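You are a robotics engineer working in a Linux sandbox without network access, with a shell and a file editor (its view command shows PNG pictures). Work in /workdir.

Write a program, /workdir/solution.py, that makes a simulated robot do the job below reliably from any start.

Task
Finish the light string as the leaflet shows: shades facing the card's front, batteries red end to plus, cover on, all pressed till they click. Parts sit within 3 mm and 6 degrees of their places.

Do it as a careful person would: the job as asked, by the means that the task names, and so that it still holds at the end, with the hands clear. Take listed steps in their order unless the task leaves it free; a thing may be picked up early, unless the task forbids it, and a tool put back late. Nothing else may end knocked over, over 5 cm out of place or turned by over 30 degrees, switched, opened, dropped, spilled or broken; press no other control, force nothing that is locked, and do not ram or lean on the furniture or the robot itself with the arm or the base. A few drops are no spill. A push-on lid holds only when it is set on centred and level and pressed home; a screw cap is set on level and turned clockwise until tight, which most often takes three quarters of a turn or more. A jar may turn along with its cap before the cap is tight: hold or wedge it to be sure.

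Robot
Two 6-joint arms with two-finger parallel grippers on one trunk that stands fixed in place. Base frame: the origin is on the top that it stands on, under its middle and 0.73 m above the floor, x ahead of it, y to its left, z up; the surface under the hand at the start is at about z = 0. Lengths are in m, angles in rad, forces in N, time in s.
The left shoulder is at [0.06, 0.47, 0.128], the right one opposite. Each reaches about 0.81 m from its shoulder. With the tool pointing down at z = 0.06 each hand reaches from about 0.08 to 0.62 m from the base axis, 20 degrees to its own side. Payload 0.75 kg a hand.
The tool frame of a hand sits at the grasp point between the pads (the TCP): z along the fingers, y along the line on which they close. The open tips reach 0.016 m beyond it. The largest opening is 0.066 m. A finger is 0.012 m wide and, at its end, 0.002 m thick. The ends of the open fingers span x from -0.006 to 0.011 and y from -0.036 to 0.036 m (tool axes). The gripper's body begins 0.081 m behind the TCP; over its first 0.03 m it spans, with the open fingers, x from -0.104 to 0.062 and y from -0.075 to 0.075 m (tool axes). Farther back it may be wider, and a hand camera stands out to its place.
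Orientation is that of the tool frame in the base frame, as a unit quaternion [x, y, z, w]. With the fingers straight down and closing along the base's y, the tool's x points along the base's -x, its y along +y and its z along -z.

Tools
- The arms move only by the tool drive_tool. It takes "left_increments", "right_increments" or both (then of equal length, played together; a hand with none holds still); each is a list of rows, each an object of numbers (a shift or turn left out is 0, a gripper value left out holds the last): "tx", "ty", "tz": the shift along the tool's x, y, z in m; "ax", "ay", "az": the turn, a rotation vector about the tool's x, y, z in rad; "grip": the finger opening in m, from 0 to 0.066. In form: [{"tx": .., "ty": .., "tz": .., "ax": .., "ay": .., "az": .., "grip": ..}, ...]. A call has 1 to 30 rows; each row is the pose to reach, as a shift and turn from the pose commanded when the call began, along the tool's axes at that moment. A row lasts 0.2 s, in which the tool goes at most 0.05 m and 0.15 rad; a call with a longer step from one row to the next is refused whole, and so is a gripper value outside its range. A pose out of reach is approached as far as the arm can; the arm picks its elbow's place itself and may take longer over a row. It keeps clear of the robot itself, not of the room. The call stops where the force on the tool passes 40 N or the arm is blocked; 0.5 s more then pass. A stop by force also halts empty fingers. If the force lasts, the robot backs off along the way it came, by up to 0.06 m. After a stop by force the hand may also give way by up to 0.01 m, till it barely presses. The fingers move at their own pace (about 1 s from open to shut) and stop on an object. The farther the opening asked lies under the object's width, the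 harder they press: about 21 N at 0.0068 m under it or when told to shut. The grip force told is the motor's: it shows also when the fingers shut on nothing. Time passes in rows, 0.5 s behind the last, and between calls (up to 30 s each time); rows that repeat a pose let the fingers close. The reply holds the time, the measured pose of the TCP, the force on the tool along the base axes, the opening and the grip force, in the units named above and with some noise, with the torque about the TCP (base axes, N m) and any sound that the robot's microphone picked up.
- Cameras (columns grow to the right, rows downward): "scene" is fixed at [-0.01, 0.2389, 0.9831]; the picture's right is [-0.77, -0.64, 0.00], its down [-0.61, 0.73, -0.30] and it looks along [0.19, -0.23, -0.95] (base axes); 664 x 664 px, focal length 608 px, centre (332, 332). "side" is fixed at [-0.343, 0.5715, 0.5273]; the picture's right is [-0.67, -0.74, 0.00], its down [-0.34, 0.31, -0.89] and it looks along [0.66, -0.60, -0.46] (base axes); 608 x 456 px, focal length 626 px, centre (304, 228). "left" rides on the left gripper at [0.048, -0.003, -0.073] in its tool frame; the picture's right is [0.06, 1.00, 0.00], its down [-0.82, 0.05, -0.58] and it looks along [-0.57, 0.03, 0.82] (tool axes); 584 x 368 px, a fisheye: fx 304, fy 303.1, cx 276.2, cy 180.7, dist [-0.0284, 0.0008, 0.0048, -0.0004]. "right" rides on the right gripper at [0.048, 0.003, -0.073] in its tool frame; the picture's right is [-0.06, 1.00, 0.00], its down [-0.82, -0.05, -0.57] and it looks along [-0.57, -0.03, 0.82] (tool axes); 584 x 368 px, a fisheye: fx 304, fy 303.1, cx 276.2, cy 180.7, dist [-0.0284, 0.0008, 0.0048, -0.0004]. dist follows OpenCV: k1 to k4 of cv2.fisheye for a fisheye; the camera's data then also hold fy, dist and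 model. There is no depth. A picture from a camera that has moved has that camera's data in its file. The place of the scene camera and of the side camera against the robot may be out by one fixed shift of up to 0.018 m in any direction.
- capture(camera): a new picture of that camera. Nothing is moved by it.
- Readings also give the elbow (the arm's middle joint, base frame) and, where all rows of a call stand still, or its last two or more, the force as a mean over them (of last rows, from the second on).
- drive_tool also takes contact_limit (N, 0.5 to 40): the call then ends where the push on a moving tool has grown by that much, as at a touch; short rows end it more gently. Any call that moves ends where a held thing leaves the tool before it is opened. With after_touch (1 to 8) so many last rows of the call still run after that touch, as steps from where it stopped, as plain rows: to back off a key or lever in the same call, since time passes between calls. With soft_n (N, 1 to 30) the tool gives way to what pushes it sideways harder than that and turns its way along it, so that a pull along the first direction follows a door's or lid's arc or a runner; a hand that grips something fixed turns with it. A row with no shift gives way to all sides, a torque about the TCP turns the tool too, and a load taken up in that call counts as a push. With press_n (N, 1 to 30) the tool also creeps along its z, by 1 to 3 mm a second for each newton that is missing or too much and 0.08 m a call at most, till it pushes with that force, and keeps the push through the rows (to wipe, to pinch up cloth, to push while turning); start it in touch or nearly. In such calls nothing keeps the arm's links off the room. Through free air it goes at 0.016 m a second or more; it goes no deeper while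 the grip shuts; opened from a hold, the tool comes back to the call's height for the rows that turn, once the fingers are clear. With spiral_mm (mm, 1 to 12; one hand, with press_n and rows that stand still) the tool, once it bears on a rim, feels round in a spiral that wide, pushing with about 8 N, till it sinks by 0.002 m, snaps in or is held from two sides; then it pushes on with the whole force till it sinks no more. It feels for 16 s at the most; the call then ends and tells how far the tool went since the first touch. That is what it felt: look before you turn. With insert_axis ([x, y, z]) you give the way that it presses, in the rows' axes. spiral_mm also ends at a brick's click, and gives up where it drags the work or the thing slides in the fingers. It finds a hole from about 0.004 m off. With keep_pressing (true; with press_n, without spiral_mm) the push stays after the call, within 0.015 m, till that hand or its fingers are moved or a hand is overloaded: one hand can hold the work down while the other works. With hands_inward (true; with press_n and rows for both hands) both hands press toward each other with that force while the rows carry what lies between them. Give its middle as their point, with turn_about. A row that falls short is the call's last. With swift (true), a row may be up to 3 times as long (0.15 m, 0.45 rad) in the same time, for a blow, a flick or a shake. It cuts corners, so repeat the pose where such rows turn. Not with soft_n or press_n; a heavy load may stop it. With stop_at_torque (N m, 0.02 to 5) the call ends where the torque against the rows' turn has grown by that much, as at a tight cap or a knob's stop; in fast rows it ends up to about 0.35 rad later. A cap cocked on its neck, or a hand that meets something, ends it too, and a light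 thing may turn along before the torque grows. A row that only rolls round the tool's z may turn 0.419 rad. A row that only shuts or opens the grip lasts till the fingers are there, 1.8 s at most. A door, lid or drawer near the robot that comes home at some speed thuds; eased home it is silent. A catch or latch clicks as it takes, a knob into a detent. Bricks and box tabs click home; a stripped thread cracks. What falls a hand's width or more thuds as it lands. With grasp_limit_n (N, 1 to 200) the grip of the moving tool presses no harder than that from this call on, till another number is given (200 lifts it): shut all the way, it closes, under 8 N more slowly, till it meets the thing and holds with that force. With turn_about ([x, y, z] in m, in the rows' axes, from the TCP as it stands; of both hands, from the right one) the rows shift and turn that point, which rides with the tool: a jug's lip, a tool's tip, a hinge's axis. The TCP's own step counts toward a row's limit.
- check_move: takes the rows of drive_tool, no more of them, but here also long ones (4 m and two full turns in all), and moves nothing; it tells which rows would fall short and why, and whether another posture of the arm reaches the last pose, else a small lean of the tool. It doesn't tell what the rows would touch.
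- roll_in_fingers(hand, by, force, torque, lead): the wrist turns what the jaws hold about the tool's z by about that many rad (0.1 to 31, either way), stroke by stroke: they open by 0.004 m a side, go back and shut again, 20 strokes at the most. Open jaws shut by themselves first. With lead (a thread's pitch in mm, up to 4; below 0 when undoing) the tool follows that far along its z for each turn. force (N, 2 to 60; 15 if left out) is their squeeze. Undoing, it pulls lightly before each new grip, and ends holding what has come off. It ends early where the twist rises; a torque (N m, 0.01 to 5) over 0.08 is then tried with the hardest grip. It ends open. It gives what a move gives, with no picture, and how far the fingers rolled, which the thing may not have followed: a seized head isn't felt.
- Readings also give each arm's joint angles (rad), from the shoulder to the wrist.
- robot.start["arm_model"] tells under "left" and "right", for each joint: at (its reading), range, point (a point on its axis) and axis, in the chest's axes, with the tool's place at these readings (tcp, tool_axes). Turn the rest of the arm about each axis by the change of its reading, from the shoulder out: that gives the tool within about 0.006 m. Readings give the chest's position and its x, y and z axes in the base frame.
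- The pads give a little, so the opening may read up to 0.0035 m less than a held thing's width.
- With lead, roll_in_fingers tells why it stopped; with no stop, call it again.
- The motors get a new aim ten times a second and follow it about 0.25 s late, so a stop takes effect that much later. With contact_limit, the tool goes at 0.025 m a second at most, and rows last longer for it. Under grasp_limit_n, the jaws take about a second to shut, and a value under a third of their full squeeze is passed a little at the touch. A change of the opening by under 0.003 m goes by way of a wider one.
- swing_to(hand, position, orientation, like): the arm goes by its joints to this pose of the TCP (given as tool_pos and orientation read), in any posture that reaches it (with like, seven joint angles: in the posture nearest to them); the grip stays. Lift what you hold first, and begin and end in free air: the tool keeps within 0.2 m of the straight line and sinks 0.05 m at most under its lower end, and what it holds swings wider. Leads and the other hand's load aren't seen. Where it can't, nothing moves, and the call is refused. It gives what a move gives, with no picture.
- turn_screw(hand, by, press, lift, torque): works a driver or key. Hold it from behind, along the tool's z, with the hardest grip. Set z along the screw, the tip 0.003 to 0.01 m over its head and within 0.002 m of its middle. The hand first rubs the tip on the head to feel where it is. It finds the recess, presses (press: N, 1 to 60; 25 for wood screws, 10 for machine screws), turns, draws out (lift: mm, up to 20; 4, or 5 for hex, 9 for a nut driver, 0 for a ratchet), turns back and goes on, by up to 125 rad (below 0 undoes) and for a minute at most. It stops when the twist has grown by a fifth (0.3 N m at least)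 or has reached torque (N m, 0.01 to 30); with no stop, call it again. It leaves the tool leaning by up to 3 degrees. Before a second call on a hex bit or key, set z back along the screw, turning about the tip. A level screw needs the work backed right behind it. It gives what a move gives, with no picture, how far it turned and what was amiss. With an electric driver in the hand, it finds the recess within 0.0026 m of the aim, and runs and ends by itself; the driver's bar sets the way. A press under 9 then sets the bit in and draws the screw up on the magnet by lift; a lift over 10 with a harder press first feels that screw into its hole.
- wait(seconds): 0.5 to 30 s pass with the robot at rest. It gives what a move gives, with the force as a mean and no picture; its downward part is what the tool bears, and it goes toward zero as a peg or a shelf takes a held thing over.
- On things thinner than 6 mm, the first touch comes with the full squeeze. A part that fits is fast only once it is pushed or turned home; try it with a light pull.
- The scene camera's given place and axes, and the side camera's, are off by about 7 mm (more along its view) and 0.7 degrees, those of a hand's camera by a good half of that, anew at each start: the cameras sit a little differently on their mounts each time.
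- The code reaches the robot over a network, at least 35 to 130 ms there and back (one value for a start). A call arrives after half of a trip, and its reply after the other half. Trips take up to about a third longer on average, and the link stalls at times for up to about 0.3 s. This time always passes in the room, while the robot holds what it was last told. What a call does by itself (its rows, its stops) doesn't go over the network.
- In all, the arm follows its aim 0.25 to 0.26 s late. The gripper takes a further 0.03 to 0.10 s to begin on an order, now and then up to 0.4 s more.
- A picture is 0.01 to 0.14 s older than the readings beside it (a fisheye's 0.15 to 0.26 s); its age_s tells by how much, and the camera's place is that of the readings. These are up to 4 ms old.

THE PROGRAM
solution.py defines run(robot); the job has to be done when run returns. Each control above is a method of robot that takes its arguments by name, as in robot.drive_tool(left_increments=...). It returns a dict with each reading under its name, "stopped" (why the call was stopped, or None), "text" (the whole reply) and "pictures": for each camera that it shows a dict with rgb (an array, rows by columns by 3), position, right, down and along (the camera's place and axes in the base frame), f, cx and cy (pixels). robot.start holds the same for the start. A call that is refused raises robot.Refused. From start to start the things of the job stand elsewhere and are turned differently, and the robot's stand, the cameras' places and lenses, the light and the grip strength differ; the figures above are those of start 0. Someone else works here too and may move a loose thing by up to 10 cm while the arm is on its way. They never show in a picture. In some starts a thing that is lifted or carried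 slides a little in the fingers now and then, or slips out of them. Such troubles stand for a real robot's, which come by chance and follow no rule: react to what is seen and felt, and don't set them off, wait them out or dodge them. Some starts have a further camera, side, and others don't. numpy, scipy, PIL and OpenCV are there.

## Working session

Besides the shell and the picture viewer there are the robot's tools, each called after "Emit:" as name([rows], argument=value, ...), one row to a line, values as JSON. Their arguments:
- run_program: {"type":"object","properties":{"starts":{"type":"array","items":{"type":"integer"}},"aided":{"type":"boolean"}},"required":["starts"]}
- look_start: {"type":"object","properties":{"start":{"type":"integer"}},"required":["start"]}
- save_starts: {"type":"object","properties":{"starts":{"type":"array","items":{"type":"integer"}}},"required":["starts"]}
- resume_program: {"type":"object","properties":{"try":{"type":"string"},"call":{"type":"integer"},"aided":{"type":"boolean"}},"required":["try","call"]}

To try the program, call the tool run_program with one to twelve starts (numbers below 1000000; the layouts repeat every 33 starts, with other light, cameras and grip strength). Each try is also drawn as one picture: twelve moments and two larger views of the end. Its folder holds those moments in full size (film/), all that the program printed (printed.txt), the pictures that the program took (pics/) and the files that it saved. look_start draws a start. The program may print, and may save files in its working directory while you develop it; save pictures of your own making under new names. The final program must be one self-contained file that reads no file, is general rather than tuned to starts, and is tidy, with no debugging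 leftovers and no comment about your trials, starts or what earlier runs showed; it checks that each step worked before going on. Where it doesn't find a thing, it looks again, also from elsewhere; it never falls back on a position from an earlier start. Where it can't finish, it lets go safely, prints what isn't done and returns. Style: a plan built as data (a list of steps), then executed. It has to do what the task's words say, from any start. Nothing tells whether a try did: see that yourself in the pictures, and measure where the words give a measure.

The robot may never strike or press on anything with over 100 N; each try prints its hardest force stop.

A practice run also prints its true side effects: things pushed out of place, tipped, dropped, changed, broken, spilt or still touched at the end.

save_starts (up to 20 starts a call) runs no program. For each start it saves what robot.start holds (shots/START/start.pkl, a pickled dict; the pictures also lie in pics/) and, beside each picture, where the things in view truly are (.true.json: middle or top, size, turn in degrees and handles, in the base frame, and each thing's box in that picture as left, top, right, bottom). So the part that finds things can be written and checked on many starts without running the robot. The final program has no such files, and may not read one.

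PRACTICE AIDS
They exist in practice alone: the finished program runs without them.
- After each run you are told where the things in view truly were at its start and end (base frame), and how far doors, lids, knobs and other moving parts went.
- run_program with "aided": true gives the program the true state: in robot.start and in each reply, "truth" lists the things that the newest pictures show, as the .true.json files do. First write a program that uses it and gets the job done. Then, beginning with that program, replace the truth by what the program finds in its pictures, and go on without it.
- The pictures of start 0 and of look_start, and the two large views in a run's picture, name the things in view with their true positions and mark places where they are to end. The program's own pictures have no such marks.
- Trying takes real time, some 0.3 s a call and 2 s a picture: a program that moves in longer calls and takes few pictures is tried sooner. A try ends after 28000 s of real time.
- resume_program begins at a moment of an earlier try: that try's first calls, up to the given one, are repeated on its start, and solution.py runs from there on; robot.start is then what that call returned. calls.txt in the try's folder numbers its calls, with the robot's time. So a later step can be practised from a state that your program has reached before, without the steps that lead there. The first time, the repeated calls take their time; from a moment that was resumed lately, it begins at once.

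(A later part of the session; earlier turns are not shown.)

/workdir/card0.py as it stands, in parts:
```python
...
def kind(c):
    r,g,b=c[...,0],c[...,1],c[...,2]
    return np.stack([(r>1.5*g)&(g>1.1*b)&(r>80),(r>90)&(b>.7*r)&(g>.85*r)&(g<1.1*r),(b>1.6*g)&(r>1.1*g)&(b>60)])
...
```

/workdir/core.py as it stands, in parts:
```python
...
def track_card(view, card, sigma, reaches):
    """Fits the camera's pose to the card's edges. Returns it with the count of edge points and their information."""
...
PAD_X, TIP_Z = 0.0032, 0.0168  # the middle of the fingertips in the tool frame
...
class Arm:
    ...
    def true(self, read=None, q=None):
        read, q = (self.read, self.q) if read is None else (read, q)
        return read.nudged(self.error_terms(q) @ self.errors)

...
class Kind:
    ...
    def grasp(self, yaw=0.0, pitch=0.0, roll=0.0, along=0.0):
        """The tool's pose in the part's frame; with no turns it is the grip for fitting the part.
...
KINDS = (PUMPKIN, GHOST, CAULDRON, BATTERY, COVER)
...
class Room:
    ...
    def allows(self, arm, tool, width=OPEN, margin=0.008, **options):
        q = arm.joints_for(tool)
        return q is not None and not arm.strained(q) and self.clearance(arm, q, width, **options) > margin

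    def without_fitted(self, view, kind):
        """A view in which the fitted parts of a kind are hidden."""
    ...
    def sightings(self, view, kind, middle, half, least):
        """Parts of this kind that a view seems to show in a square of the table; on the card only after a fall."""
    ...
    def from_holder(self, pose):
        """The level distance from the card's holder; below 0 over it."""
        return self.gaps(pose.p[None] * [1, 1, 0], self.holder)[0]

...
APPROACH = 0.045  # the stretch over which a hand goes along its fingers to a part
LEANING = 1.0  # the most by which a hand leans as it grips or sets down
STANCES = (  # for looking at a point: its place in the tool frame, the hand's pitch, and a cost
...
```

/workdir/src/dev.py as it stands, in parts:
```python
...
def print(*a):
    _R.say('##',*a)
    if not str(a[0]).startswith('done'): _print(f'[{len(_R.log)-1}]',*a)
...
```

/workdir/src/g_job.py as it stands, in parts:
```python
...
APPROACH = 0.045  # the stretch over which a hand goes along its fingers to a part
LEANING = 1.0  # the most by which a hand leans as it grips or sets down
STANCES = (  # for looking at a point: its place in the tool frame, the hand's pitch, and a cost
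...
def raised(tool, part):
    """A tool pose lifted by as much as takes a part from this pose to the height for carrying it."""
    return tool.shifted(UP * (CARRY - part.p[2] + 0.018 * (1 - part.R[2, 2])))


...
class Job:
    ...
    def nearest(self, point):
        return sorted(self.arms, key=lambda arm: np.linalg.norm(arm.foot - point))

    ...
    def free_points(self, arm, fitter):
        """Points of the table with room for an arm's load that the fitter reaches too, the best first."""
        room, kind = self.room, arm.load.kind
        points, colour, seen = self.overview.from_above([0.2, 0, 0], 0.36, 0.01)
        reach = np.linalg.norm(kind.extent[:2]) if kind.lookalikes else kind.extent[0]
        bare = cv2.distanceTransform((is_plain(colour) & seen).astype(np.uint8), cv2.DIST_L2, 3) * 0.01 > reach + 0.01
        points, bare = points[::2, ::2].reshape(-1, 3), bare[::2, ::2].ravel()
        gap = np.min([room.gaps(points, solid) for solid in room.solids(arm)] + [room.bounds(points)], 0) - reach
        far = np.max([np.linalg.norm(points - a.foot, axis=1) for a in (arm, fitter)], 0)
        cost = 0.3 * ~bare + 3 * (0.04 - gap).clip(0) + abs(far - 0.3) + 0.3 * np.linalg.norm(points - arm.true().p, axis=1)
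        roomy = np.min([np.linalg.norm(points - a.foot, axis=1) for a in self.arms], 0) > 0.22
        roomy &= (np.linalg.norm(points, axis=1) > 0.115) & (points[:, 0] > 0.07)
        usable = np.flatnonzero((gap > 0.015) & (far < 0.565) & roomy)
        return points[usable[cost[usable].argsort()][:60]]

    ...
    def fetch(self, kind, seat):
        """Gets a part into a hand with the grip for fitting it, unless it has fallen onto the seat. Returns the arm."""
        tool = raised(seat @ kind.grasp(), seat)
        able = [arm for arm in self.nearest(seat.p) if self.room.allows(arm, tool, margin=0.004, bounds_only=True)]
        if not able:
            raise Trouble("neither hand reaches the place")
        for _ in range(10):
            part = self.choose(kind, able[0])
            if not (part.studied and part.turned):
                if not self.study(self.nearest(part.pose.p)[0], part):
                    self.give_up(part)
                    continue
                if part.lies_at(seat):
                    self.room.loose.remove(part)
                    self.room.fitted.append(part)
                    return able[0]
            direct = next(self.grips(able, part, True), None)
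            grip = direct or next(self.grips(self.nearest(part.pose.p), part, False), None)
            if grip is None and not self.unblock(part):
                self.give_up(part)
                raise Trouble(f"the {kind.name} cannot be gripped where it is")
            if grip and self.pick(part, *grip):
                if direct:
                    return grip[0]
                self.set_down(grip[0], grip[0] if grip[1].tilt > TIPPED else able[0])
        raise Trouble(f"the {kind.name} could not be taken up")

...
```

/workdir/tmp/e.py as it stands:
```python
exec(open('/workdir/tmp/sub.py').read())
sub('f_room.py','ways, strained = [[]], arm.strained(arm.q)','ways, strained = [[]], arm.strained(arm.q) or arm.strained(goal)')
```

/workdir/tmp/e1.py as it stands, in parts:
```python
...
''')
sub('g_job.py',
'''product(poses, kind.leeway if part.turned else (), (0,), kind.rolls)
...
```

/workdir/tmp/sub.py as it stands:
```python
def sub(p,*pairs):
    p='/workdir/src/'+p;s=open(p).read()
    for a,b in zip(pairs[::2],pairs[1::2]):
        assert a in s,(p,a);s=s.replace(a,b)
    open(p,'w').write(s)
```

```bash
cd /workdir; python3 - <<'EOF'
exec(open('/workdir/tmp/sub.py').read())
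sub('g_job.py','''        tool = raised(seat @ kind.grasp(), seat)
        able = [arm for arm in self.nearest(seat.p) if self.room.allows(arm, tool, margin=0.004, bounds_only=True)]
''','''        tool, arms = raised(seat @ kind.grasp(), seat), self.nearest(seat.p)
        arms = arms if np.linalg.norm(seat.p - arms[1].foot) < WORKING else arms[:1]
        able = [arm for arm in arms if self.room.allows(arm, tool, margin=0.004, bounds_only=True)]
''','(far < 0.565)','(far < WORKING)',
'''LEANING = 1.0 ''','''WORKING = 0.565  # the farthest from its foot that an arm works well
LEANING = 1.0 ''')
EOF
awk 'length>120 {print FILENAME":"FNR": "$0}' src/[a-h]_*.py; cat src/a_geom.py src/b_view.py src/c_card.py
```

```text
src/e_parts.py:123: PUMPKIN_BODY = [(11.8, 0.3), (14.7, 2.3), (17.9, 6.3), (19.5, 10.4), (20, 15.9), (19.5, 21.9), (17.9, 26.5), (15.9, 29.6),
src/f_room.py:5: LEAFLET_INK = [(y, 0.193) for y in (0.15, 0.05, -0.05, -0.15)] + [(0.155, 0.04), (0.055, 0.04), (-0.05, 0.07), (-0.15, 0.068)]
src/f_room.py:6: LEAFLET_BLANK = [(y, v) for y in (0.15, 0.05, -0.05, -0.15) for v in (0.16, 0.228, 0.105)] + [(-0.05, 0.035), (-0.15, 0.035)]
src/f_room.py:182:         return all(part.kind is not kind for part in self.loose) or (kind in self.fallen and self.count(kind) < kind.count)
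src/f_room.py:187:         seen = [part for kind in KINDS for part in self.sightings(self.without_fitted(view, kind), kind, middle, half, 0.45)]
src/g_job.py:10:     ((-0.07, 0, 0.10), 0.3, 1.7), ((-0.03, 0, 0.11), -0.45, 2.0), ((-0.07, 0, 0.10), 0.55, 2.2), ((-0.16, 0, 0.08), 0, 2.3))
src/g_job.py:52:         """Takes one hand to a pose by a clear way, and from there straight on to another; the other hand stands aside."""
src/g_job.py:91:         pose, count, info = track_card(view, card, np.repeat([0.04, 0.015] if first else [0.01, 0.004], 3), (10, 5, 3, 2))
src/g_job.py:104:         pads, sigma = np.array([PAD_X, 0, kind.depth]), [0.03 if kind.profile else 0.01, 0.03, 0.01, 0.003, 0.001, 0.003]
src/g_job.py:229:         return min(parts, key=lambda part: (self.room.from_holder(part.pose) > 0, np.linalg.norm(part.pose.p - arm.foot)))
src/g_job.py:234:         others = [other.pose.p for other in room.loose if other is not part and other.kind is kind and other.score > 0.6]
src/g_job.py:390:         cost = 0.3 * ~bare + 3 * (0.04 - gap).clip(0) + abs(far - 0.3) + 0.3 * np.linalg.norm(points - arm.true().p, axis=1)
src/g_job.py:403:         """Poses in which an arm can set its load down, as nearly upright as it can, so that it is handy for the fitter."""
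"""Assemble the light string: shades on their bulbs, batteries in the box, cover on top.

All places are kept in a world frame that is tied to the card and lies close to the base frame.
The hands' readings are corrected by what their cameras see of the card and of their own fingers.
"""
from copy import copy
from dataclasses import dataclass
from itertools import islice, product

import cv2
import numpy as np
from scipy.ndimage import binary_fill_holes, binary_opening
from scipy.spatial.transform import Rotation

UP = np.array([0.0, 0.0, 1.0])
DOWN = np.diag([-1.0, 1.0, -1.0])  # tool axes with the fingers down and the camera on the robot's side


class Trouble(Exception):
    """A step did not work out."""


# ---------------------------------------------------------------- geometry

def turn(vector):
    return cv2.Rodrigues(np.asarray(vector, float))[0]


def rotvec(matrix):
    return Rotation.from_matrix(matrix).as_rotvec()


def wrap(angle, period=2 * np.pi):
    return (angle + period / 2) % period - period / 2


def unit(v):
    return v / (np.linalg.norm(v, axis=-1, keepdims=True) + 1e-12)


def heading(v):
    return np.arctan2(v[1], v[0])


def flat(angle):
    """Level unit vectors with these headings."""
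    return np.stack([np.cos(angle), np.sin(angle), np.zeros_like(angle)], -1)


def rectangle(half, step):
    """Points along the sides of a level rectangle, and their outward directions."""
    points, outward = [], []
    for axis, side in product((0, 1), (-1, 1)):
        for along in np.arange(step - half[1 - axis], half[1 - axis] - step / 2, step):
            outward.append(side * np.eye(3)[axis])
            points.append(half[axis] * outward[-1] + along * np.eye(3)[1 - axis])
    return np.array(points), np.array(outward)


@dataclass
class Pose:
    R: np.ndarray
    p: np.ndarray

    def __matmul__(self, other):
        if isinstance(other, Pose):
            return Pose(self.R @ other.R, self.R @ other.p + self.p)
        return np.asarray(other) @ self.R.T + self.p

    def inv(self):
        return Pose(self.R.T, -self.R.T @ self.p)

    def shifted(self, by):
        return Pose(self.R, self.p + by)

    def spun(self, angle):
        """Turned about its own z."""
        return Pose(self.R @ turn(UP * angle), self.p)

    def nudged(self, x):
        """Turned by x[:3] about its own origin and shifted by x[3:], both in the outer frame's axes."""
        return Pose(turn(x[:3]) @ self.R, self.p + x[3:])

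    def minus(self, other):
        return np.r_[rotvec(self.R @ other.R.T), self.p - other.p]

    @property
    def yaw(self):
        return heading(self.R[:, 1]) - np.pi / 2

    @property
    def tilt(self):
        return np.arccos(np.clip(self.R[2, 2], -1, 1))


def upright(p, yaw=0.0):
    return Pose(turn(UP * yaw), np.array(p, float))


def hanging(p, yaw=0.0, pitch=0.0, roll=0.0):
    """A tool pose with the fingers down; a positive pitch swings the wrist toward the camera's side."""
    return Pose(turn(UP * yaw) @ DOWN @ turn([0, -pitch, 0]) @ turn([roll, 0, 0]), np.array(p, float))


# ---------------------------------------------------------------- pictures

class View:
    """A picture with its lens; pose is the camera's place, as given at first and then as corrected."""

    def __init__(self, picture):
        self.rgb = picture["rgb"].astype(np.float32)
        self.f = np.array([picture["f"], picture.get("fy", picture["f"])])
        self.c = np.array([picture["cx"], picture["cy"]])
        self.dist = np.array(picture["dist"]) if picture.get("model") == "fisheye" else None
        u, _, vt = np.linalg.svd(np.array([picture[k] for k in ("right", "down", "along")], float).T)
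        self.given = self.pose = Pose(u @ vt, np.array(picture["position"], float))
        self.clear = np.ones(self.rgb.shape[:2], np.float32)  # 0 where something is in the way

    def bend(self, angle):
        a, k = angle * angle, self.dist
        return 1 + a * (k[0] + a * (k[1] + a * (k[2] + a * k[3])))

    def pixels(self, points, pose=None):
        pose = pose or self.pose
        x = (np.asarray(points) - pose.p) @ pose.R
        if self.dist is None:
            return x[..., :2] / np.maximum(x[..., 2:], 1e-3) * self.f + self.c
        r = np.hypot(x[..., 0], x[..., 1]) + 1e-12
        angle = np.minimum(np.arctan2(r, x[..., 2]), 1.7)
        return x[..., :2] * (angle * self.bend(angle) / r)[..., None] * self.f + self.c

    def rays(self, pixels):
        m = (np.asarray(pixels, float) - self.c) / self.f
        if self.dist is None:
            return unit(np.concatenate([m, np.ones_like(m[..., :1])], -1)) @ self.pose.R.T
        angle = bent = np.linalg.norm(m, axis=-1, keepdims=True) + 1e-12
        for _ in range(5):
            angle = bent / self.bend(angle)
        return np.concatenate([m * np.sin(angle) / bent, np.cos(angle)], -1) @ self.pose.R.T

    def on_level(self, pixels, z):
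        d = self.rays(pixels)
        return self.pose.p + d * (z - self.pose.p[2]) / np.minimum(d[..., 2:], -1e-3)

    def sample(self, pixels, image=None):
        at = np.asarray(pixels, np.float32)
        grid = at.reshape(at.shape[0], -1, 2)
        out = cv2.remap(self.rgb if image is None else image, grid[..., 0], grid[..., 1], cv2.INTER_LINEAR)
        return out.reshape(at.shape[:-1] + out.shape[2:])

    def shows(self, pixels):
        return self.sample(pixels, self.clear) > 0.99

    def hide(self, points):
        """Marks what lies behind a convex thing with these points as not shown."""
        hull = cv2.convexHull(self.pixels(points).clip(-3000, 3000).round().astype(np.int32))
        cv2.fillConvexPoly(self.clear, hull, 0)
        cv2.polylines(self.clear, [hull], True, 0, 3)

    def from_above(self, middle, half, cell):
        """A level square around a point as seen from straight above: its points, their colours, and which are seen."""
        ticks = np.arange(-round(half / cell), round(half / cell) + 1) * cell
        points = np.stack(np.meshgrid(ticks, ticks, [0.0], indexing="ij"), -1)[:, :, 0] + middle
        at = self.pixels(points)
        return points, self.sample(at, cv2.GaussianBlur(self.rgb, (0, 0), 0.8)), self.shows(at)

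    def normals(self, points, tangents, outward, pose=None):
        """Pixels of edge points, and the edges' unit normals in the picture on the outward side."""
        u = self.pixels(points, pose)
        t = self.pixels(points + 1e-4 * tangents, pose) - u
        n = unit(np.stack([t[:, 1], -t[:, 0]], 1))
        side = (n * (self.pixels(points + 1e-4 * outward, pose) - u)).sum(1, keepdims=True)
        return u, np.where(side < 0, -n, n)

    def edges(self, u, n, reach, level, least, inside=None, outside=None):
        """Seeks along each normal for a fall of level(colour) between the colours inside and outside.

        Returns the places found and their weights, which are 0 where there is no such edge.
        """
        s = np.arange(-reach - 2.5, reach + 2.6, 0.5)
        at = u[:, None] + s[None, :, None] * n[:, None]
        colour = self.sample(at)
        v = level(colour)
        fall = np.zeros(v.shape[:2], np.float32)
        step = v[:, :-4] - v[:, 4:]
        fall[:, 2:-2] = step if step.ndim == 2 else np.linalg.norm(step, axis=-1)
        clear = self.shows(at)
        ok = np.zeros(fall.shape, bool)
        ok[:, 5:-5] = clear[:, :-10] & clear[:, 10:] & (fall[:, 5:-5] >= np.maximum(fall[:, 4:-6], fall[:, 6:-4]))
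        if inside:
            ok[:, 5:-5] &= inside(colour)[:, 1:-9]
        if outside:
            ok[:, 5:-5] &= outside(colour)[:, 10:]
        score = np.where(ok & (fall > least), np.minimum(fall, 4 * least) + 0.01 * fall, 0)
        j = (score * np.exp(-0.5 * (s / reach) ** 2)).argmax(1).clip(3, len(s) - 4)
        i = np.arange(len(j))
        near = np.arange(-3, 4)
        w = (fall[i[:, None], j[:, None] + near] - 0.5 * fall[i, j][:, None]).clip(0)
        offset = s[j] + 0.5 * (w @ near) / (w.sum(1) + 1e-9)
        return u + n * offset[:, None], (score[i, j] > 0).astype(float)


def refine(pose, residuals, prior, sigma, scale, rounds=5):
    """Robust Gauss-Newton on a pose; prior and sigma hold it where the residuals (pixels, about scale) say little.

    Returns the pose, the residuals there, and the information matrix of the residuals alone.
    """
    hold = scale / np.asarray(sigma, float)
    for _ in range(rounds):
        e = residuals(pose)
        J = np.stack([(residuals(pose.nudged(d)) - e) / 1e-5 for d in 1e-5 * np.eye(6)], 1)
        w = 1 / (1 + (e / scale) ** 2)
        info = J.T @ (J * w[:, None])
        pose = pose.nudged(-np.linalg.solve(info + np.diag(hold ** 2), J.T @ (w * e) + hold ** 2 * pose.minus(prior)))
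    return pose, residuals(pose), info


def brightness(c):
    return c.max(-1)


def tint(c):
    """Colours recast so that a change of hue counts for more than one of light."""
    return c @ np.array([[0.33, 1.0, 0.0], [0.33, -1.0, -1.5], [0.33, 0.0, 1.5]], np.float32)


def colour_test(red, blue, light):
    """A test for colours whose red/green and blue/green ratios and brightness lie in these ranges."""
    def test(c):
        g = c[..., 1] + 1
        values = ((c[..., 0] + 1) / g, (c[..., 2] + 1) / g, brightness(c))
        return np.all([(v > low) & (v < high) for v, (low, high) in zip(values, (red, blue, light))], 0)
    return test


def unless(test):
    return lambda c: ~test(c)


TABLE_HUE = np.array([1.1, 1.0, 0.88])  # red, green and blue of the table top in a picture with no cast
is_pale = colour_test((0.8, 1.5), (0.65, 1.15), (60, 250))
is_navy = colour_test((0.9, 1.45), (0.97, 1.42), (15, 135))
is_orange = colour_test((1.55, 9), (0, 0.85), (40, 256))
is_white = colour_test((0.87, 1.35), (0.72, 1.08), (50, 256))
is_purple = colour_test((1.15, 2.2), (1.32, 3), (18, 256))
is_lime = colour_test((0.7, 1.05), (0.2, 0.75), (55, 256))
is_green = colour_test((0.3, 0.93), (0.3, 1.0), (12, 125))
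is_olive = colour_test((0.3, 1.3), (0.25, 0.9), (12, 125))
is_blue = colour_test((0.2, 0.93), (1.17, 3), (22, 256))
is_red = colour_test((2.4, 20), (0.45, 1.5), (25, 256))
is_tan = colour_test((1.15, 1.6), (0.52, 0.785), (30, 256))


def is_plain(c):
    """Where a view from above shows the bare table, or what is as pale."""
    return is_white(c) & (brightness(c) > 0.55 * np.percentile(brightness(c), 80))


class Camera:
    """Takes pictures, and rids them of the colour cast that they show on the table."""

    def __init__(self, robot, name):
        self.robot, self.name, self.casts = robot, name, []
        self.first = self.balanced(robot.start)

    def look(self):
        return self.balanced(self.robot.capture(camera=self.name))

    def balanced(self, reply):
        view = View(reply["pictures"][self.name])
        colours = view.rgb[::3, ::3].reshape(-1, 3)
        pale = colours[is_pale(colours)]
        if len(pale) > 0.05 * len(colours):
            self.casts.append(np.median(pale / pale[:, 1:2], 0) / TABLE_HUE)
        if self.casts:
            view.rgb = np.minimum(view.rgb / np.median(self.casts, 0).astype(np.float32), 255)
        return view


# ---------------------------------------------------------------- the card

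CARD_TOP = 0.012
CARD_FIELD = np.array([0.057, 0.187])  # half sizes of the dark field inside the orange border
RING_RADIUS = 0.017
BULBS = np.array([[-0.022 * (-1) ** k, 0.160 - 0.046 * k, 0.0] for k in range(6)])  # x runs from the front back
BOX = np.array([0.0, -0.1385, 0.0])
CARD_ENDS = np.array([[0.035, 0.168, 0.0], [-0.047, -0.176, 0.0]])  # a bare spot at each end
PRINT_COLOURS = (is_orange, is_white, is_purple, is_red)


def card_edges():
    """Points on the rims of the rings, the border and the plus label: normals toward the dark field, colour numbers."""
    round_ = flat(np.arange(48) * np.pi / 24)
    parts = [(bulb + RING_RADIUS * round_, round_, k % 3) for k, bulb in enumerate(BULBS)]
    for middle, half, sense, colour in ((0.0, CARD_FIELD, -1, 0), (-0.178, (0.0242, 0.006), 1, 3)):
        points, outward = rectangle(half, 0.003)
        parts.append((points + [0, middle, 0], sense * outward, colour))
    points, outward = (np.vstack([part[i] for part in parts]) for i in (0, 1))
    return points, np.cross(UP, outward), outward, np.concatenate([[k] * len(p) for p, _, k in parts])


CARD_EDGES = card_edges()


def match_card(view, card, span, yaws, scales=(1.0,), cell=0.003):
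    """The card near a guess, from a match of its colours seen from above. Returns its pose and its apparent scale."""
    points, colour, seen = view.from_above(card.p, 0.21 + span, cell)
    dark = is_navy(colour)
    layers = np.dstack([test(colour) & seen & ~dark for test in PRINT_COLOURS[:3]] + [dark & seen]).astype(np.float32)
    margin = round(span / cell)
    square = points[margin:-margin, margin:-margin] - card.p
    best = (0.0, card, 1.0)
    for yaw in card.yaw + np.asarray(yaws):
        for scale in scales:
            x = square @ turn(UP * yaw) / scale
            inner = (abs(x[..., :2]) < CARD_FIELD).all(-1)
            rim = (abs(x[..., :2]) < CARD_FIELD + 0.012).all(-1) & ~inner
            pattern = inner[..., None] * [-0.3, -0.3, -0.3, 0.1] + rim[..., None] * [0, 0, 0, -0.5]
            for k, bulb in enumerate(BULBS):
                d = np.linalg.norm(x - bulb, axis=-1)
                pattern[d < RING_RADIUS] = [0, 0, 0, -0.5]
                pattern[(d < RING_RADIUS) & (d > 0.010), k % 3] = 1
            response = cv2.matchTemplate(layers, pattern.astype(np.float32), cv2.TM_CCORR)
            _, score, _, (j, i) = cv2.minMaxLoc(response / scale ** 2)
            if score > best[0]:
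                best = (score, upright(card.p + [(i - margin) * cell, (j - margin) * cell, 0], yaw), scale)
    return best[1:]


def track_card(view, card, sigma, reaches):
    """Fits the camera's pose to the card's edges. Returns it with the count of edge points and their information."""
    points, tangents, outward, colours = CARD_EDGES
    points, tangents, outward = card @ points, tangents @ card.R.T, outward @ card.R.T
    rows = np.arange(len(points))
    pose = view.pose
    for reach in reaches:
        u, n = view.normals(points, tangents, outward, pose)
        found, w = view.edges(u, n, reach, brightness, 9, outside=is_navy,
                              inside=lambda c: np.stack([test(c) for test in PRINT_COLOURS])[colours, rows])
        seen = (w > 0) & view.shows(u - 2 * n)
        pose, e, info = refine(pose, lambda at: ((view.pixels(points[seen], at) - found[seen]) * n[seen]).sum(1),
                               view.pose, sigma, reach / 5, 3)
    return pose, int((abs(e) < 0.7).sum()), info
```

```bash
cd /workdir; cat src/e_parts.py
```

```text
# ---------------------------------------------------------------- the parts

LYING = 1.68  # the tilt of a shade that lies on its side
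REACHES = (16, 8, 4, 2, 2)  # pixels over which a part's edges are sought, round by round
TIPPED = 0.7  # the tilt beyond which a part does not fall back onto its underside


def lathe(profile, count=60):
    """Points on a body of revolution about z, from (radius, height) pairs in mm."""
    round_ = flat(np.arange(count) * 2 * np.pi / count)
    return np.vstack([r * round_ + z * UP for r, z in profile]) / 1000


def rod(radius, start, end):
    """Points on a cylinder that lies on the table along y, in mm."""
    return lathe([(radius, start), (radius, end)])[:, [0, 2, 1]] + UP * radius / 1000


def block(x, y, low, high):
    return np.array([[i * x, j * y, z] for i in (-1, 1) for j in (-1, 1) for z in (low, high)]) / 1000


@dataclass
class Edge:
    """Points on an edge of a part, with tests for the colours on its two sides."""
    points: np.ndarray
    tangents: np.ndarray
    outward: np.ndarray
    inside: object
    outside: object = None
    facing: tuple = (-1, 1)  # it counts where the cosine between outward and the way to the camera is in this range


def rim(x, y, z, outside, facing=(-1, 1)):
    """The edge round a level rectangle of the cover, in mm."""
    points, outward = rectangle((x, y), 2.0)
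    return Edge((points + UP * z) / 1000, np.cross(UP, outward), outward, is_green, outside, facing)


def band(radius, y, sense, inside, outside):
    """The upper part of a circle round the battery, in mm."""
    round_ = flat(np.linspace(0.8, np.pi - 0.8, 15))[:, [0, 2, 1]]
    outward = np.tile([0, sense, 0], (len(round_), 1))
    return Edge((radius * round_ + [0, y, 7]) / 1000, np.cross(round_, outward), outward, inside, outside)


def socket(colour):
    """The edge of the hole in a shade's underside."""
    round_ = flat(np.arange(30) * np.pi / 15)
    return Edge(0.0065 * round_, np.cross(UP, round_), -round_, colour)


def is_ghostly(c):
    """How much less yellow than the table around it each place of a view from above is, from 0 to 1."""
    plain = is_plain(c)
    blue = np.log((c[..., 2] + 3) / (c[..., 1] + 3))
    plain &= abs(blue - np.median(blue[plain])) < 0.11 if plain.any() else False
    around = cv2.blur(blue * plain, (41, 41)) / (cv2.blur(plain.astype(np.float32), (41, 41)) + 1e-3)
    return plain * ((blue - around) / 0.04).clip(0, 1)


@dataclass(eq=False)
class Kind:
    """A kind of part. Its frame lies in the middle of its underside and is parallel to the card's once it is fitted."""
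    name: str
    count: int
    pieces: list  # convex pieces: points, and a colour test if their outline is sought
    marks: list  # patches seen from above: colour test, place along y, half length, half width (none if round)
    level: float  # the height of those patches
    period: float  # the turn after which it is as good as before; 0 if any turn is
    waist: float  # the height at which it is gripped
    depth: float  # the place of that grip along the tool's z
    widths: tuple  # its width there, in the grip for fitting it and across that
    side: float = 0.0  # the hand's yaw against the part in the grip for fitting it
    leeway: tuple = (0.0,)  # the turns from that grip with which it can still be fitted
    grips: tuple = (0.0,)  # the turns from that grip with which it can be lifted
    rolls: tuple = (0.0,)  # the sideways leans of the hand that make no difference to that grip
    lookalikes: tuple = ()  # the turns at which its patches look the same, unless they are round
    tilts: tuple = (0.0,)  # the tilts at which it can rest on the table
    stray: list = ()  # other patches that it may show after a fall
    profile: list = ()  # (radius, height) in mm of a shade's body
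    face: list = ()  # dark ovals on the -x side: bearing and half width in degrees, height and half height in mm
    seams: list = ()  # edges that are not on the pieces' outlines
    faint: bool = False  # whether it stands out little from the table
    glossy: bool = False  # whether sheen makes it look narrower than it is
    rest: float = 0.0  # the height of the rack in which it comes

    def __post_init__(self):
        self.cloud = np.vstack([points for points, _ in self.pieces])
        self.extent = abs(self.cloud).max(0)

    def width(self, yaw):
        """Its width between fingers that are turned by yaw from the grip for fitting it."""
        return np.dot(self.widths, np.abs([np.cos(yaw), np.sin(yaw)])) if self.lookalikes else self.widths[0]

    def squared(self, yaw):
        """What becomes of that turn as the fingers shut, and turn flat sides to lie against them."""
        return yaw - wrap(yaw, np.pi) if self.lookalikes and abs(np.sin(yaw)) < 0.9 else yaw

    def grasp(self, yaw=0.0, pitch=0.0, roll=0.0, along=0.0):
        """The tool's pose in the part's frame; with no turns it is the grip for fitting the part.

        It may be shifted along the part's axis. A low part is gripped higher by as much as a leaning hand dips.
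        """
        dip = 0.005 * abs(np.sin(pitch)) + 0.016 * abs(np.sin(roll)) - (TIP_Z - self.depth) * (1 - np.cos(pitch))
        place = [0, 0, self.waist + along] if self.profile else [0, along, self.waist + dip]
        tool = hanging(place, self.side + yaw, pitch, roll)
        return tool.shifted(-tool.R @ [PAD_X, 0, self.depth])

    def hides(self, points, eye):
        """Which of these points a shade's body hides from the eye, all in its own frame."""
        if not self.profile:
            return np.zeros(len(points), bool)
        radii, heights = np.array(self.profile).T / 1000
        way = points[:, None] + unit(eye - points)[:, None] * np.arange(0.003, 0.04, 0.002)[:, None]
        return (np.linalg.norm(way[..., :2], axis=-1) < np.interp(way[..., 2], heights, radii, 0, 0) - 0.0015).any(1)

    def resting(self, R, point):
        """Its pose when it is turned by R and rests on a floor, with its waist over this point of the floor."""
        return Pose(R, point - (R @ UP) * self.waist * [1, 1, 0] - UP * (self.cloud @ R[2]).min())


PUMPKIN_BODY = [(11.8, 0.3), (14.7, 2.3), (17.9, 6.3), (19.5, 10.4), (20, 15.9), (19.5, 21.9), (17.9, 26.5), (15.9, 29.6),
                (13.7, 31.8), (10, 33)]
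GHOST_BODY = [(17.9, 0), (16.4, 8), (15.7, 20), (15, 32), (14.4, 35), (13.2, 37.7), (11.5, 40.2), (9.4, 42.3), (5, 44)]
CAULDRON_BODY = [(12.8, 0), (15.3, 2), (17.3, 5.5), (18.7, 10), (19, 15), (18.6, 29), (18.4, 30.5)]
FACED = dict(period=2 * np.pi, leeway=np.radians([0, 15, -15, 30, -30]), grips=np.radians(np.arange(0, 360, 15)))

PUMPKIN = Kind("pumpkin", 2, [(lathe(PUMPKIN_BODY), is_orange), (lathe([(2.8, 31.7), (2.6, 38.8)]), is_olive)],
               [(is_orange, 0, 0.018, None)], level=0.018, waist=0.017, depth=0.006, widths=(0.040, 0.040),
               profile=PUMPKIN_BODY, seams=[socket(is_orange)], tilts=(0, LYING, 2.58),
               face=[(-26, 10, 21, 3), (26, 10, 21, 3), (0, 30, 9, 2)], **FACED)
GHOST = Kind("ghost", 2, [(lathe(GHOST_BODY), is_white)],
             [(is_ghostly, 0, 0.013, None)], level=0.031, waist=0.022, depth=0.006, widths=(0.032, 0.032),
             profile=GHOST_BODY, seams=[socket(is_white)], tilts=(0, LYING), stray=[(is_white, 0, 0.015, None)],
             face=[(-20, 8, 29, 3), (20, 8, 29, 3), (0, 9, 20, 3)], faint=True, **FACED)
CAULDRON = Kind("cauldron", 2, [(lathe(CAULDRON_BODY), is_purple), (lathe([(14.7, 30), (14.7, 30.8)]), is_lime)],
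                [(is_lime, 0, 0.014, None)], level=0.031, period=0, waist=0.017, depth=0.006, widths=(0.038, 0.038),
                profile=CAULDRON_BODY, seams=[socket(is_purple)], tilts=(0, LYING, np.pi),
                stray=[(is_purple, 0, 0.018, None)])
BATTERY = Kind("battery", 2, [(rod(7, -10.4, 25), is_blue), (rod(7, -24, -10.4), is_red)],
               [(is_blue, 0.007, 0.017, 0.006), (is_red, -0.018, 0.006, 0.006)], level=0.011, period=2 * np.pi,
               waist=0.007, depth=0.0098, widths=(0.014, 0.05), side=-np.pi / 2, leeway=(0, np.pi), grips=(0, np.pi),
               rolls=(0, 0.1, -0.1, 0.2, -0.2), lookalikes=(0,), rest=0.004, glossy=True,
               seams=[band(6.3, 25, 1, is_blue, unless(is_blue)), band(7, -10.4, -1, is_blue, is_red),
                      band(6.8, -23.8, -1, is_red, unless(is_red))])
COVER = Kind("cover", 1, [(block(29.5, 31.5, 0, 9), None), (block(5, 16, 20.9, 21), None)],
             [(is_green, 0, 0.030, 0.029)], level=0.008, period=np.pi, waist=0.016, depth=0.0105, widths=(0.010, 0.032),
             side=-np.pi / 2, grips=np.radians([0, 90, 15, -15, 30, -30, 45, -45]), lookalikes=(0, np.pi / 2),
             seams=[rim(29.5, 31.5, 9, None, (-1, 0.3)), rim(29.5, 31.5, 9, is_green, (0.3, 1)),
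                    rim(29.5, 31.5, 0, unless(is_green), (0.3, 1)), rim(5, 16, 9, is_green, (0.2, 1)),
                    rim(4.7, 15.7, 20.8, is_green)])
KINDS = (PUMPKIN, GHOST, CAULDRON, BATTERY, COVER)


def spot(view, kind, marks, middle, half, cell=0.002):
    """What has these marks of a kind of part in a square of the table: (score from 0 to 1, pose), best first."""
    points, colour, seen = view.from_above([middle[0], middle[1], kind.level], half, cell)
    ticks = np.arange(-28, 29) * cell
    x, y = np.meshgrid(ticks, ticks, indexing="ij")
    layers = [(mark[0](colour) * seen).astype(np.float32) for mark in marks]
    yaws = [0.0] if marks[0][3] is None else np.arange(0, kind.period, np.pi / 24)
    responses = np.ones((len(yaws),) + seen.shape, np.float32)
    for response, yaw in zip(responses, yaws):
        across, along = x * np.cos(yaw) + y * np.sin(yaw), y * np.cos(yaw) - x * np.sin(yaw)
        for layer, (_, place, length, width) in zip(layers, marks):
            out = (np.hypot(x, y) - length if width is None
                   else np.maximum(abs(along - place) - length, abs(across) - width))
            inner, band = out < 0, (out > 0.004) & (out < 0.014)
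            np.minimum(response, cv2.filter2D(layer, -1, inner / inner.sum() - 1.5 * band / band.sum()), out=response)
    best = responses.max(0)
    peaks = np.argwhere((best == cv2.dilate(best, np.ones((13, 13), np.uint8))) & (best > 0.2))
    found = []
    for i, j in sorted(peaks, key=lambda ij: -best[tuple(ij)]):
        pose = upright([*points[i, j, :2], kind.rest], yaws[responses[:, i, j].argmax()])
        if all(np.linalg.norm(pose.p - other.p) > 0.02 for _, other in found):
            found.append((float(best[i, j]), pose))
    return found


def outline(view, cloud, pose):
    """Points on a convex piece's outline in the part's frame, with tangents and outward directions."""
    eye, middle = pose.inv() @ view.pose.p, cloud.mean(0)
    axes = np.linalg.svd((middle - eye)[None])[2]
    seen = (cloud - eye) @ axes.T
    seen = seen[:, 1:] / abs(seen[:, :1])
    hull = cv2.convexHull((seen * 1000).astype(np.float32), returnPoints=False)[:, 0]
    hull = np.r_[hull, hull[0]]
    run = np.r_[0, np.cumsum(np.linalg.norm(np.diff(seen[hull], axis=0), axis=1))]
    at = np.linspace(0, run[-1], int(np.clip(run[-1] * view.f[0] / 3, 24, 120)), endpoint=False)
    before, points, after = (np.stack([np.interp(at + d, run[:-1], c, period=run[-1]) for c in cloud[hull[:-1]].T], 1)
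                             for d in (-0.003, 0, 0.003))
    return points, unit(after - before), unit(points - middle)


def edges_shown(view, kind, pose):
    """The edges of a part that a camera can see: the outlines of its pieces, and its seams."""
    eye = pose.inv() @ view.pose.p
    for cloud, test in kind.pieces:
        if test:
            points, tangents, outward = outline(view, cloud, pose)
            sides = (abs(tangents[:, 1]) > 0.95) & (np.arange(len(points)) % 2 == 0)
            yield Edge(points, tangents, outward, test), sides if kind.glossy else ~kind.hides(points, eye), kind.glossy
    for edge in kind.seams:
        facing = (edge.outward * unit(eye - edge.points)).sum(1)
        yield edge, (facing >= edge.facing[0]) & (facing < edge.facing[1]) & ~kind.hides(edge.points, eye), False


def fit_outline(view, kind, guess, sigma, reaches):
    """Fits a part's pose to its edges. Returns it with the share of the edges in view that was found."""
    pose = guess
    for reach in reaches:
        matches, in_view = [], 0
        for edge, used, blurred in edges_shown(view, kind, pose):
            u, n = view.normals(pose @ edge.points, edge.tangents @ pose.R.T, edge.outward @ pose.R.T)
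            found, w = view.edges(u, n, reach + 2 * blurred, tint, 4 if kind.faint else 6, edge.inside, edge.outside)
            matches.append([column[used & (w > 0)] for column in (edge.points, found, n, np.full(len(u), blurred))])
            in_view += (used & view.shows(u + 3 * n) & view.shows(u - 3 * n)).sum()
        points, found, n, blurred = (np.concatenate(column) for column in zip(*matches))
        if len(points) < 10:
            return guess, 0.0

        def residuals(at):
            e = ((view.pixels(at @ points) - found) * n).sum(1)
            return np.where(blurred, 0.4 * (e - e @ blurred / max(blurred.sum(), 1)), e)

        pose, e, _ = refine(pose, residuals, guess, sigma, max(reach / 4, 1.0), 3)
    return pose, (abs(e) < 1.2).sum() / max(in_view, 30)


def ways_to_lie(view, kind, seen, floors):
    """Poses in which a fallen part may lie on these floors, where a view shows its marks at the seen pose."""
    if kind.profile:
        ways = [(turn(UP * a) @ turn([0, tilt, 0]), along) for tilt in kind.tilts for along in (0, -0.009, 0.009)
                for a in np.linspace(0, 2 * np.pi, 1 + int(12 * np.sin(tilt)), endpoint=False)]
    else:
        leans = [0 * UP, *(0.35 * flat(seen.yaw + np.arange(4) * np.pi / 2))]
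        ways = [(turn(lean) @ seen.spun(a).R, 0) for lean in leans for a in kind.lookalikes]
    pixel = view.pixels([*seen.p[:2], kind.level])
    for floor, (R, along) in product(floors, ways):
        pose = kind.resting(R, UP * floor)
        middle = pose @ (UP * (min(kind.waist, kind.level) + along))
        yield pose.shifted(view.on_level(pixel, middle[2]) - middle)


def fit_fallen(views, kind, starts, expected, possible):
    """The best possible fit to the views, the newest last; being upright and near the expected pose count for it."""
    sigma = [0.04, 0.04, 0.2, 0.01, 0.01, 0.001] if kind.profile else [0.2, 0.2, 0.2, 0.01, 0.01, 0.008]
    best, most = None, 0.45
    for start in starts:
        pose, share = fit_outline(views[-1], kind, start, sigma, REACHES)
        if share > 0.45 and possible(pose) and views[-1].shows(views[-1].pixels(pose @ kind.cloud)).mean() > 0.75:
            score = 0.05 * (pose.tilt < 0.3) - 1.5 * max(np.linalg.norm(pose.p - expected.p) - 0.04, 0)
            for view in views:
                pose, share = fit_outline(view, kind, pose, sigma, (12, 6, 3, 2))
                score += share / len(views)
            if score > most:
                best, most = pose, score
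    return best


def unwrap(view, kind, pose):
    """A shade's side by height and degree from its -x side: heights in mm, darkness, and how squarely it is seen."""
    radii, heights = np.array(kind.profile).T
    z = np.arange(4, heights.max() - 3, 0.5)
    r = np.interp(z, heights, radii)
    round_ = -flat(np.radians(np.arange(360)))
    points = pose @ ((r[:, None, None] * round_ + z[:, None, None] * UP) / 1000)
    normals = unit(round_ - np.gradient(r, z)[:, None, None] * UP) @ pose.R.T
    at = view.pixels(points)
    weight = ((normals * unit(view.pose.p - points)).sum(-1) - 0.12).clip(0, 0.4) * view.shows(at)
    light = view.sample(at)[..., 0] + 5
    plain = cv2.morphologyEx(light, cv2.MORPH_CLOSE, np.ones((21, 31), np.uint8))
    return z, ((0.85 - light / plain) / 0.3).clip(0, 1), weight


def find_face(view, kind, pose):
    """Turns a shade's pose about its axis to match the face. Returns it with how much of a face shows, from 0 to 1."""
    z, dark, weight = unwrap(view, kind, pose)
    bearing = wrap(np.arange(360), 360)
    face = np.any([np.hypot((bearing - b) / db, (z[:, None] - h) / dh) < 1 for b, db, h, dh in kind.face], 0)
    face = cv2.GaussianBlur(face.astype(np.float32), (1, 0), 0, sigmaY=2)

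    def overlap(a, b):
        return np.fft.irfft(np.fft.rfft(a) * np.fft.rfft(b).conj()).sum(0)

    gain = overlap(2 * weight * dark, face) - overlap(weight, face ** 2)
    best = gain.argmax()
    near = np.arange(best - 6, best + 7)
    top = (gain[near % 360] - 0.85 * gain[best]).clip(0) + 1e-9
    return pose.spun(np.radians(top @ near / top.sum())), gain[best] / overlap(weight, face ** 2).max()
```

```bash
cd /workdir; grep -n "WORKING" src/*.py; grep -n "def solve" -A3 src/d_arm.py; awk 'length>120 {print FILENAME":"FNR}' src/[a-h]_*.py; ls runs | tail -5
```

```text
src/g_job.py:6:WORKING = 0.565  # the farthest from its foot that an arm works well
src/g_job.py:393:        usable = np.flatnonzero((gap > 0.015) & (far < WORKING) & roomy)
src/g_job.py:463:        arms = arms if np.linalg.norm(seat.p - arms[1].foot) < WORKING else arms[:1]
67:    def solve(self, pose, q):
68-        """Joint readings near q for a read pose, or None if it is out of reach."""
69-        for _ in range(30):
70-            now, J = self.jacobian(q)
src/e_parts.py:123
src/f_room.py:5
src/f_room.py:6
src/f_room.py:182
src/f_room.py:187
src/g_job.py:10
src/g_job.py:52
src/g_job.py:91
src/g_job.py:104
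src/g_job.py:229
src/g_job.py:234
src/g_job.py:390
src/g_job.py:403
030_start2042
031_start2025
031_start2028
031_start2029
031_start2044
```

```bash
cd /workdir; python3 - <<'EOF'
exec(open('/workdir/tmp/sub.py').read())
sub('e_parts.py','''(17.9, 26.5), (15.9, 29.6),
                (13.7, 31.8), (10, 33)]''','''(17.9, 26.5),
                (15.9, 29.6), (13.7, 31.8), (10, 33)]''')
sub('f_room.py','''LEAFLET_INK = [(y, 0.193) for y in (0.15, 0.05, -0.05, -0.15)] + [(0.155, 0.04), (0.055, 0.04), (-0.05, 0.07), (-0.15, 0.068)]
LEAFLET_BLANK = [(y, v) for y in (0.15, 0.05, -0.05, -0.15) for v in (0.16, 0.228, 0.105)] + [(-0.05, 0.035), (-0.15, 0.035)]
''','''COLUMNS = (0.15, 0.05, -0.05, -0.15)  # of its pictures
LEAFLET_INK = [*product(COLUMNS, [0.193]), (0.155, 0.04), (0.055, 0.04), (-0.05, 0.07), (-0.15, 0.068)]
LEAFLET_BLANK = [*product(COLUMNS, (0.16, 0.228, 0.105)), (-0.05, 0.035), (-0.15, 0.035)]
''','''        return all(part.kind is not kind for part in self.loose) or (kind in self.fallen and self.count(kind) < kind.count)
''','''        astray = kind in self.fallen and self.count(kind) < kind.count
        return astray or all(part.kind is not kind for part in self.loose)
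''','''        seen = [part for kind in KINDS for part in self.sightings(self.without_fitted(view, kind), kind, middle, half, 0.45)]
''','''        seen = [part for kind in KINDS
                for part in self.sightings(self.without_fitted(view, kind), kind, middle, half, 0.45)]
''')
sub('g_job.py','''(-0.03, 0, 0.11), -0.45, 2.0), ((-0.07, 0, 0.10), 0.55, 2.2), ((-0.16, 0, 0.08), 0, 2.3))''',
'''(-0.03, 0, 0.11), -0.45, 2.0), ((-0.07, 0, 0.10), 0.55, 2.2),
    ((-0.16, 0, 0.08), 0, 2.3))''',
'''"""Takes one hand to a pose by a clear way, and from there straight on to another; the other hand stands aside."""''',
'''"""Takes one hand to a pose by a clear way, and from there straight on to another; the other stands aside."""''',
'''        pose, count, info = track_card(view, card, np.repeat([0.04, 0.015] if first else [0.01, 0.004], 3), (10, 5, 3, 2))
''','''        sigma = np.repeat([0.04, 0.015] if first else [0.01, 0.004], 3)
        pose, count, info = track_card(view, card, sigma, (10, 5, 3, 2))
''','''        pads, sigma = np.array([PAD_X, 0, kind.depth]), [0.03 if kind.profile else 0.01, 0.03, 0.01, 0.003, 0.001, 0.003]
''','''        pads = np.array([PAD_X, 0, kind.depth])
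        sigma = [0.03 if kind.profile else 0.01, 0.03, 0.01, 0.003, 0.001, 0.003]
''','''        return min(parts, key=lambda part: (self.room.from_holder(part.pose) > 0, np.linalg.norm(part.pose.p - arm.foot)))
''','''        parts.sort(key=lambda part: np.linalg.norm(part.pose.p - arm.foot))
        return min(parts, key=lambda part: self.room.from_holder(part.pose) > 0)
''','''        others = [other.pose.p for other in room.loose if other is not part and other.kind is kind and other.score > 0.6]
''','''        others = [other.pose.p for other in room.loose
                  if other is not part and other.kind is kind and other.score > 0.6]
''','''        cost = 0.3 * ~bare + 3 * (0.04 - gap).clip(0) + abs(far - 0.3) + 0.3 * np.linalg.norm(points - arm.true().p, axis=1)
''','''        way = np.linalg.norm(points - arm.true().p, axis=1)
        cost = 0.3 * ~bare + 3 * (0.04 - gap).clip(0) + abs(far - 0.3) + 0.3 * way
''','''"""Poses in which an arm can set its load down, as nearly upright as it can, so that it is handy for the fitter."""''',
'''"""Poses in which an arm can set its load down, as nearly upright as it can and handy for the fitter."""''',
'''LEANING = 1.0  #''','''LEANING = 1.0  #''')
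EOF
awk 'length>120 {print FILENAME":"FNR": "$0}' src/[a-h]_*.py; sed -n 1,16p src/g_job.py; cat exp/none.py; ./build.sh exp/none.py; python3 -c "import core"; rm -rf keep/src_032; cp -r src keep/src_032
python3 - <<'EOF'
# unused names
import ast,re
s=open('/workdir/core.py').read();t=ast.parse(s)
names=set()
for n in ast.walk(t):
    if isinstance(n,(ast.FunctionDef,ast.ClassDef)): names.add(n.name)
    if isinstance(n,ast.Name) and isinstance(n.ctx,ast.Store): names.add(n.id)
    if isinstance(n,ast.Attribute) and isinstance(n.ctx,ast.Store): names.add(n.attr)
    if isinstance(n,ast.alias): names.add(n.asname or n.name)
print([n for n in names if len(re.findall(r'\b'+re.escape(n)+r'\b',s))<2])
for f in ast.walk(t):
    if isinstance(f,ast.FunctionDef):
        st={n.id for n in ast.walk(f) if isinstance(n,ast.Name) and isinstance(n.ctx,ast.Store)}|{a.arg for a in f.args.args}
        ld={n.id for n in ast.walk(f) if isinstance(n,ast.Name) and isinstance(n.ctx,ast.Load)}
        u=st-ld-{'_','self'}
        if u: print(f.name,u)
EOF
```

```text
# ---------------------------------------------------------------- the job

CARRY = 0.074  # the height of a part's underside on its way
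SLACK = 0.014  # by which the fingers are wider than a part as they go down round it
APPROACH = 0.045  # the stretch over which a hand goes along its fingers to a part
WORKING = 0.565  # the farthest from its foot that an arm works well
LEANING = 1.0  # the most by which a hand leans as it grips or sets down
STANCES = (  # for looking at a point: its place in the tool frame, the hand's pitch, and a cost
    ((-0.07, 0, 0.10), 0, 0), ((-0.04, 0, 0.10), 0, 0.7), ((0, 0, 0.12), 0, 1.5), ((-0.12, 0, 0.10), 0, 1.6),
    ((-0.07, 0, 0.10), 0.3, 1.7), ((-0.03, 0, 0.11), -0.45, 2.0), ((-0.07, 0, 0.10), 0.55, 2.2),
    ((-0.16, 0, 0.08), 0, 2.3))
SLIDES = list(product((0, 0.2, -0.2, 0.4, -0.4, 0.65, -0.65), (0, 0.006)))  # of a part in the fingers: turn and shift
REGRIPS = (0, 0.006, -0.006, 0.012, -0.012)  # shifts along a part, to get between the pegs of its rack
SEARCH = 0.0014 * np.array([  # shifts along the tool's axes to try where a part catches
    (0, 0, 0), (1, 0, 0), (-1, 0, 0), (0, 1, 0), (0, -1, 0), (1, 1, 0), (-1, -1, 0), (1, -1, 0), (-1, 1, 0)])


['__matmul__']
```

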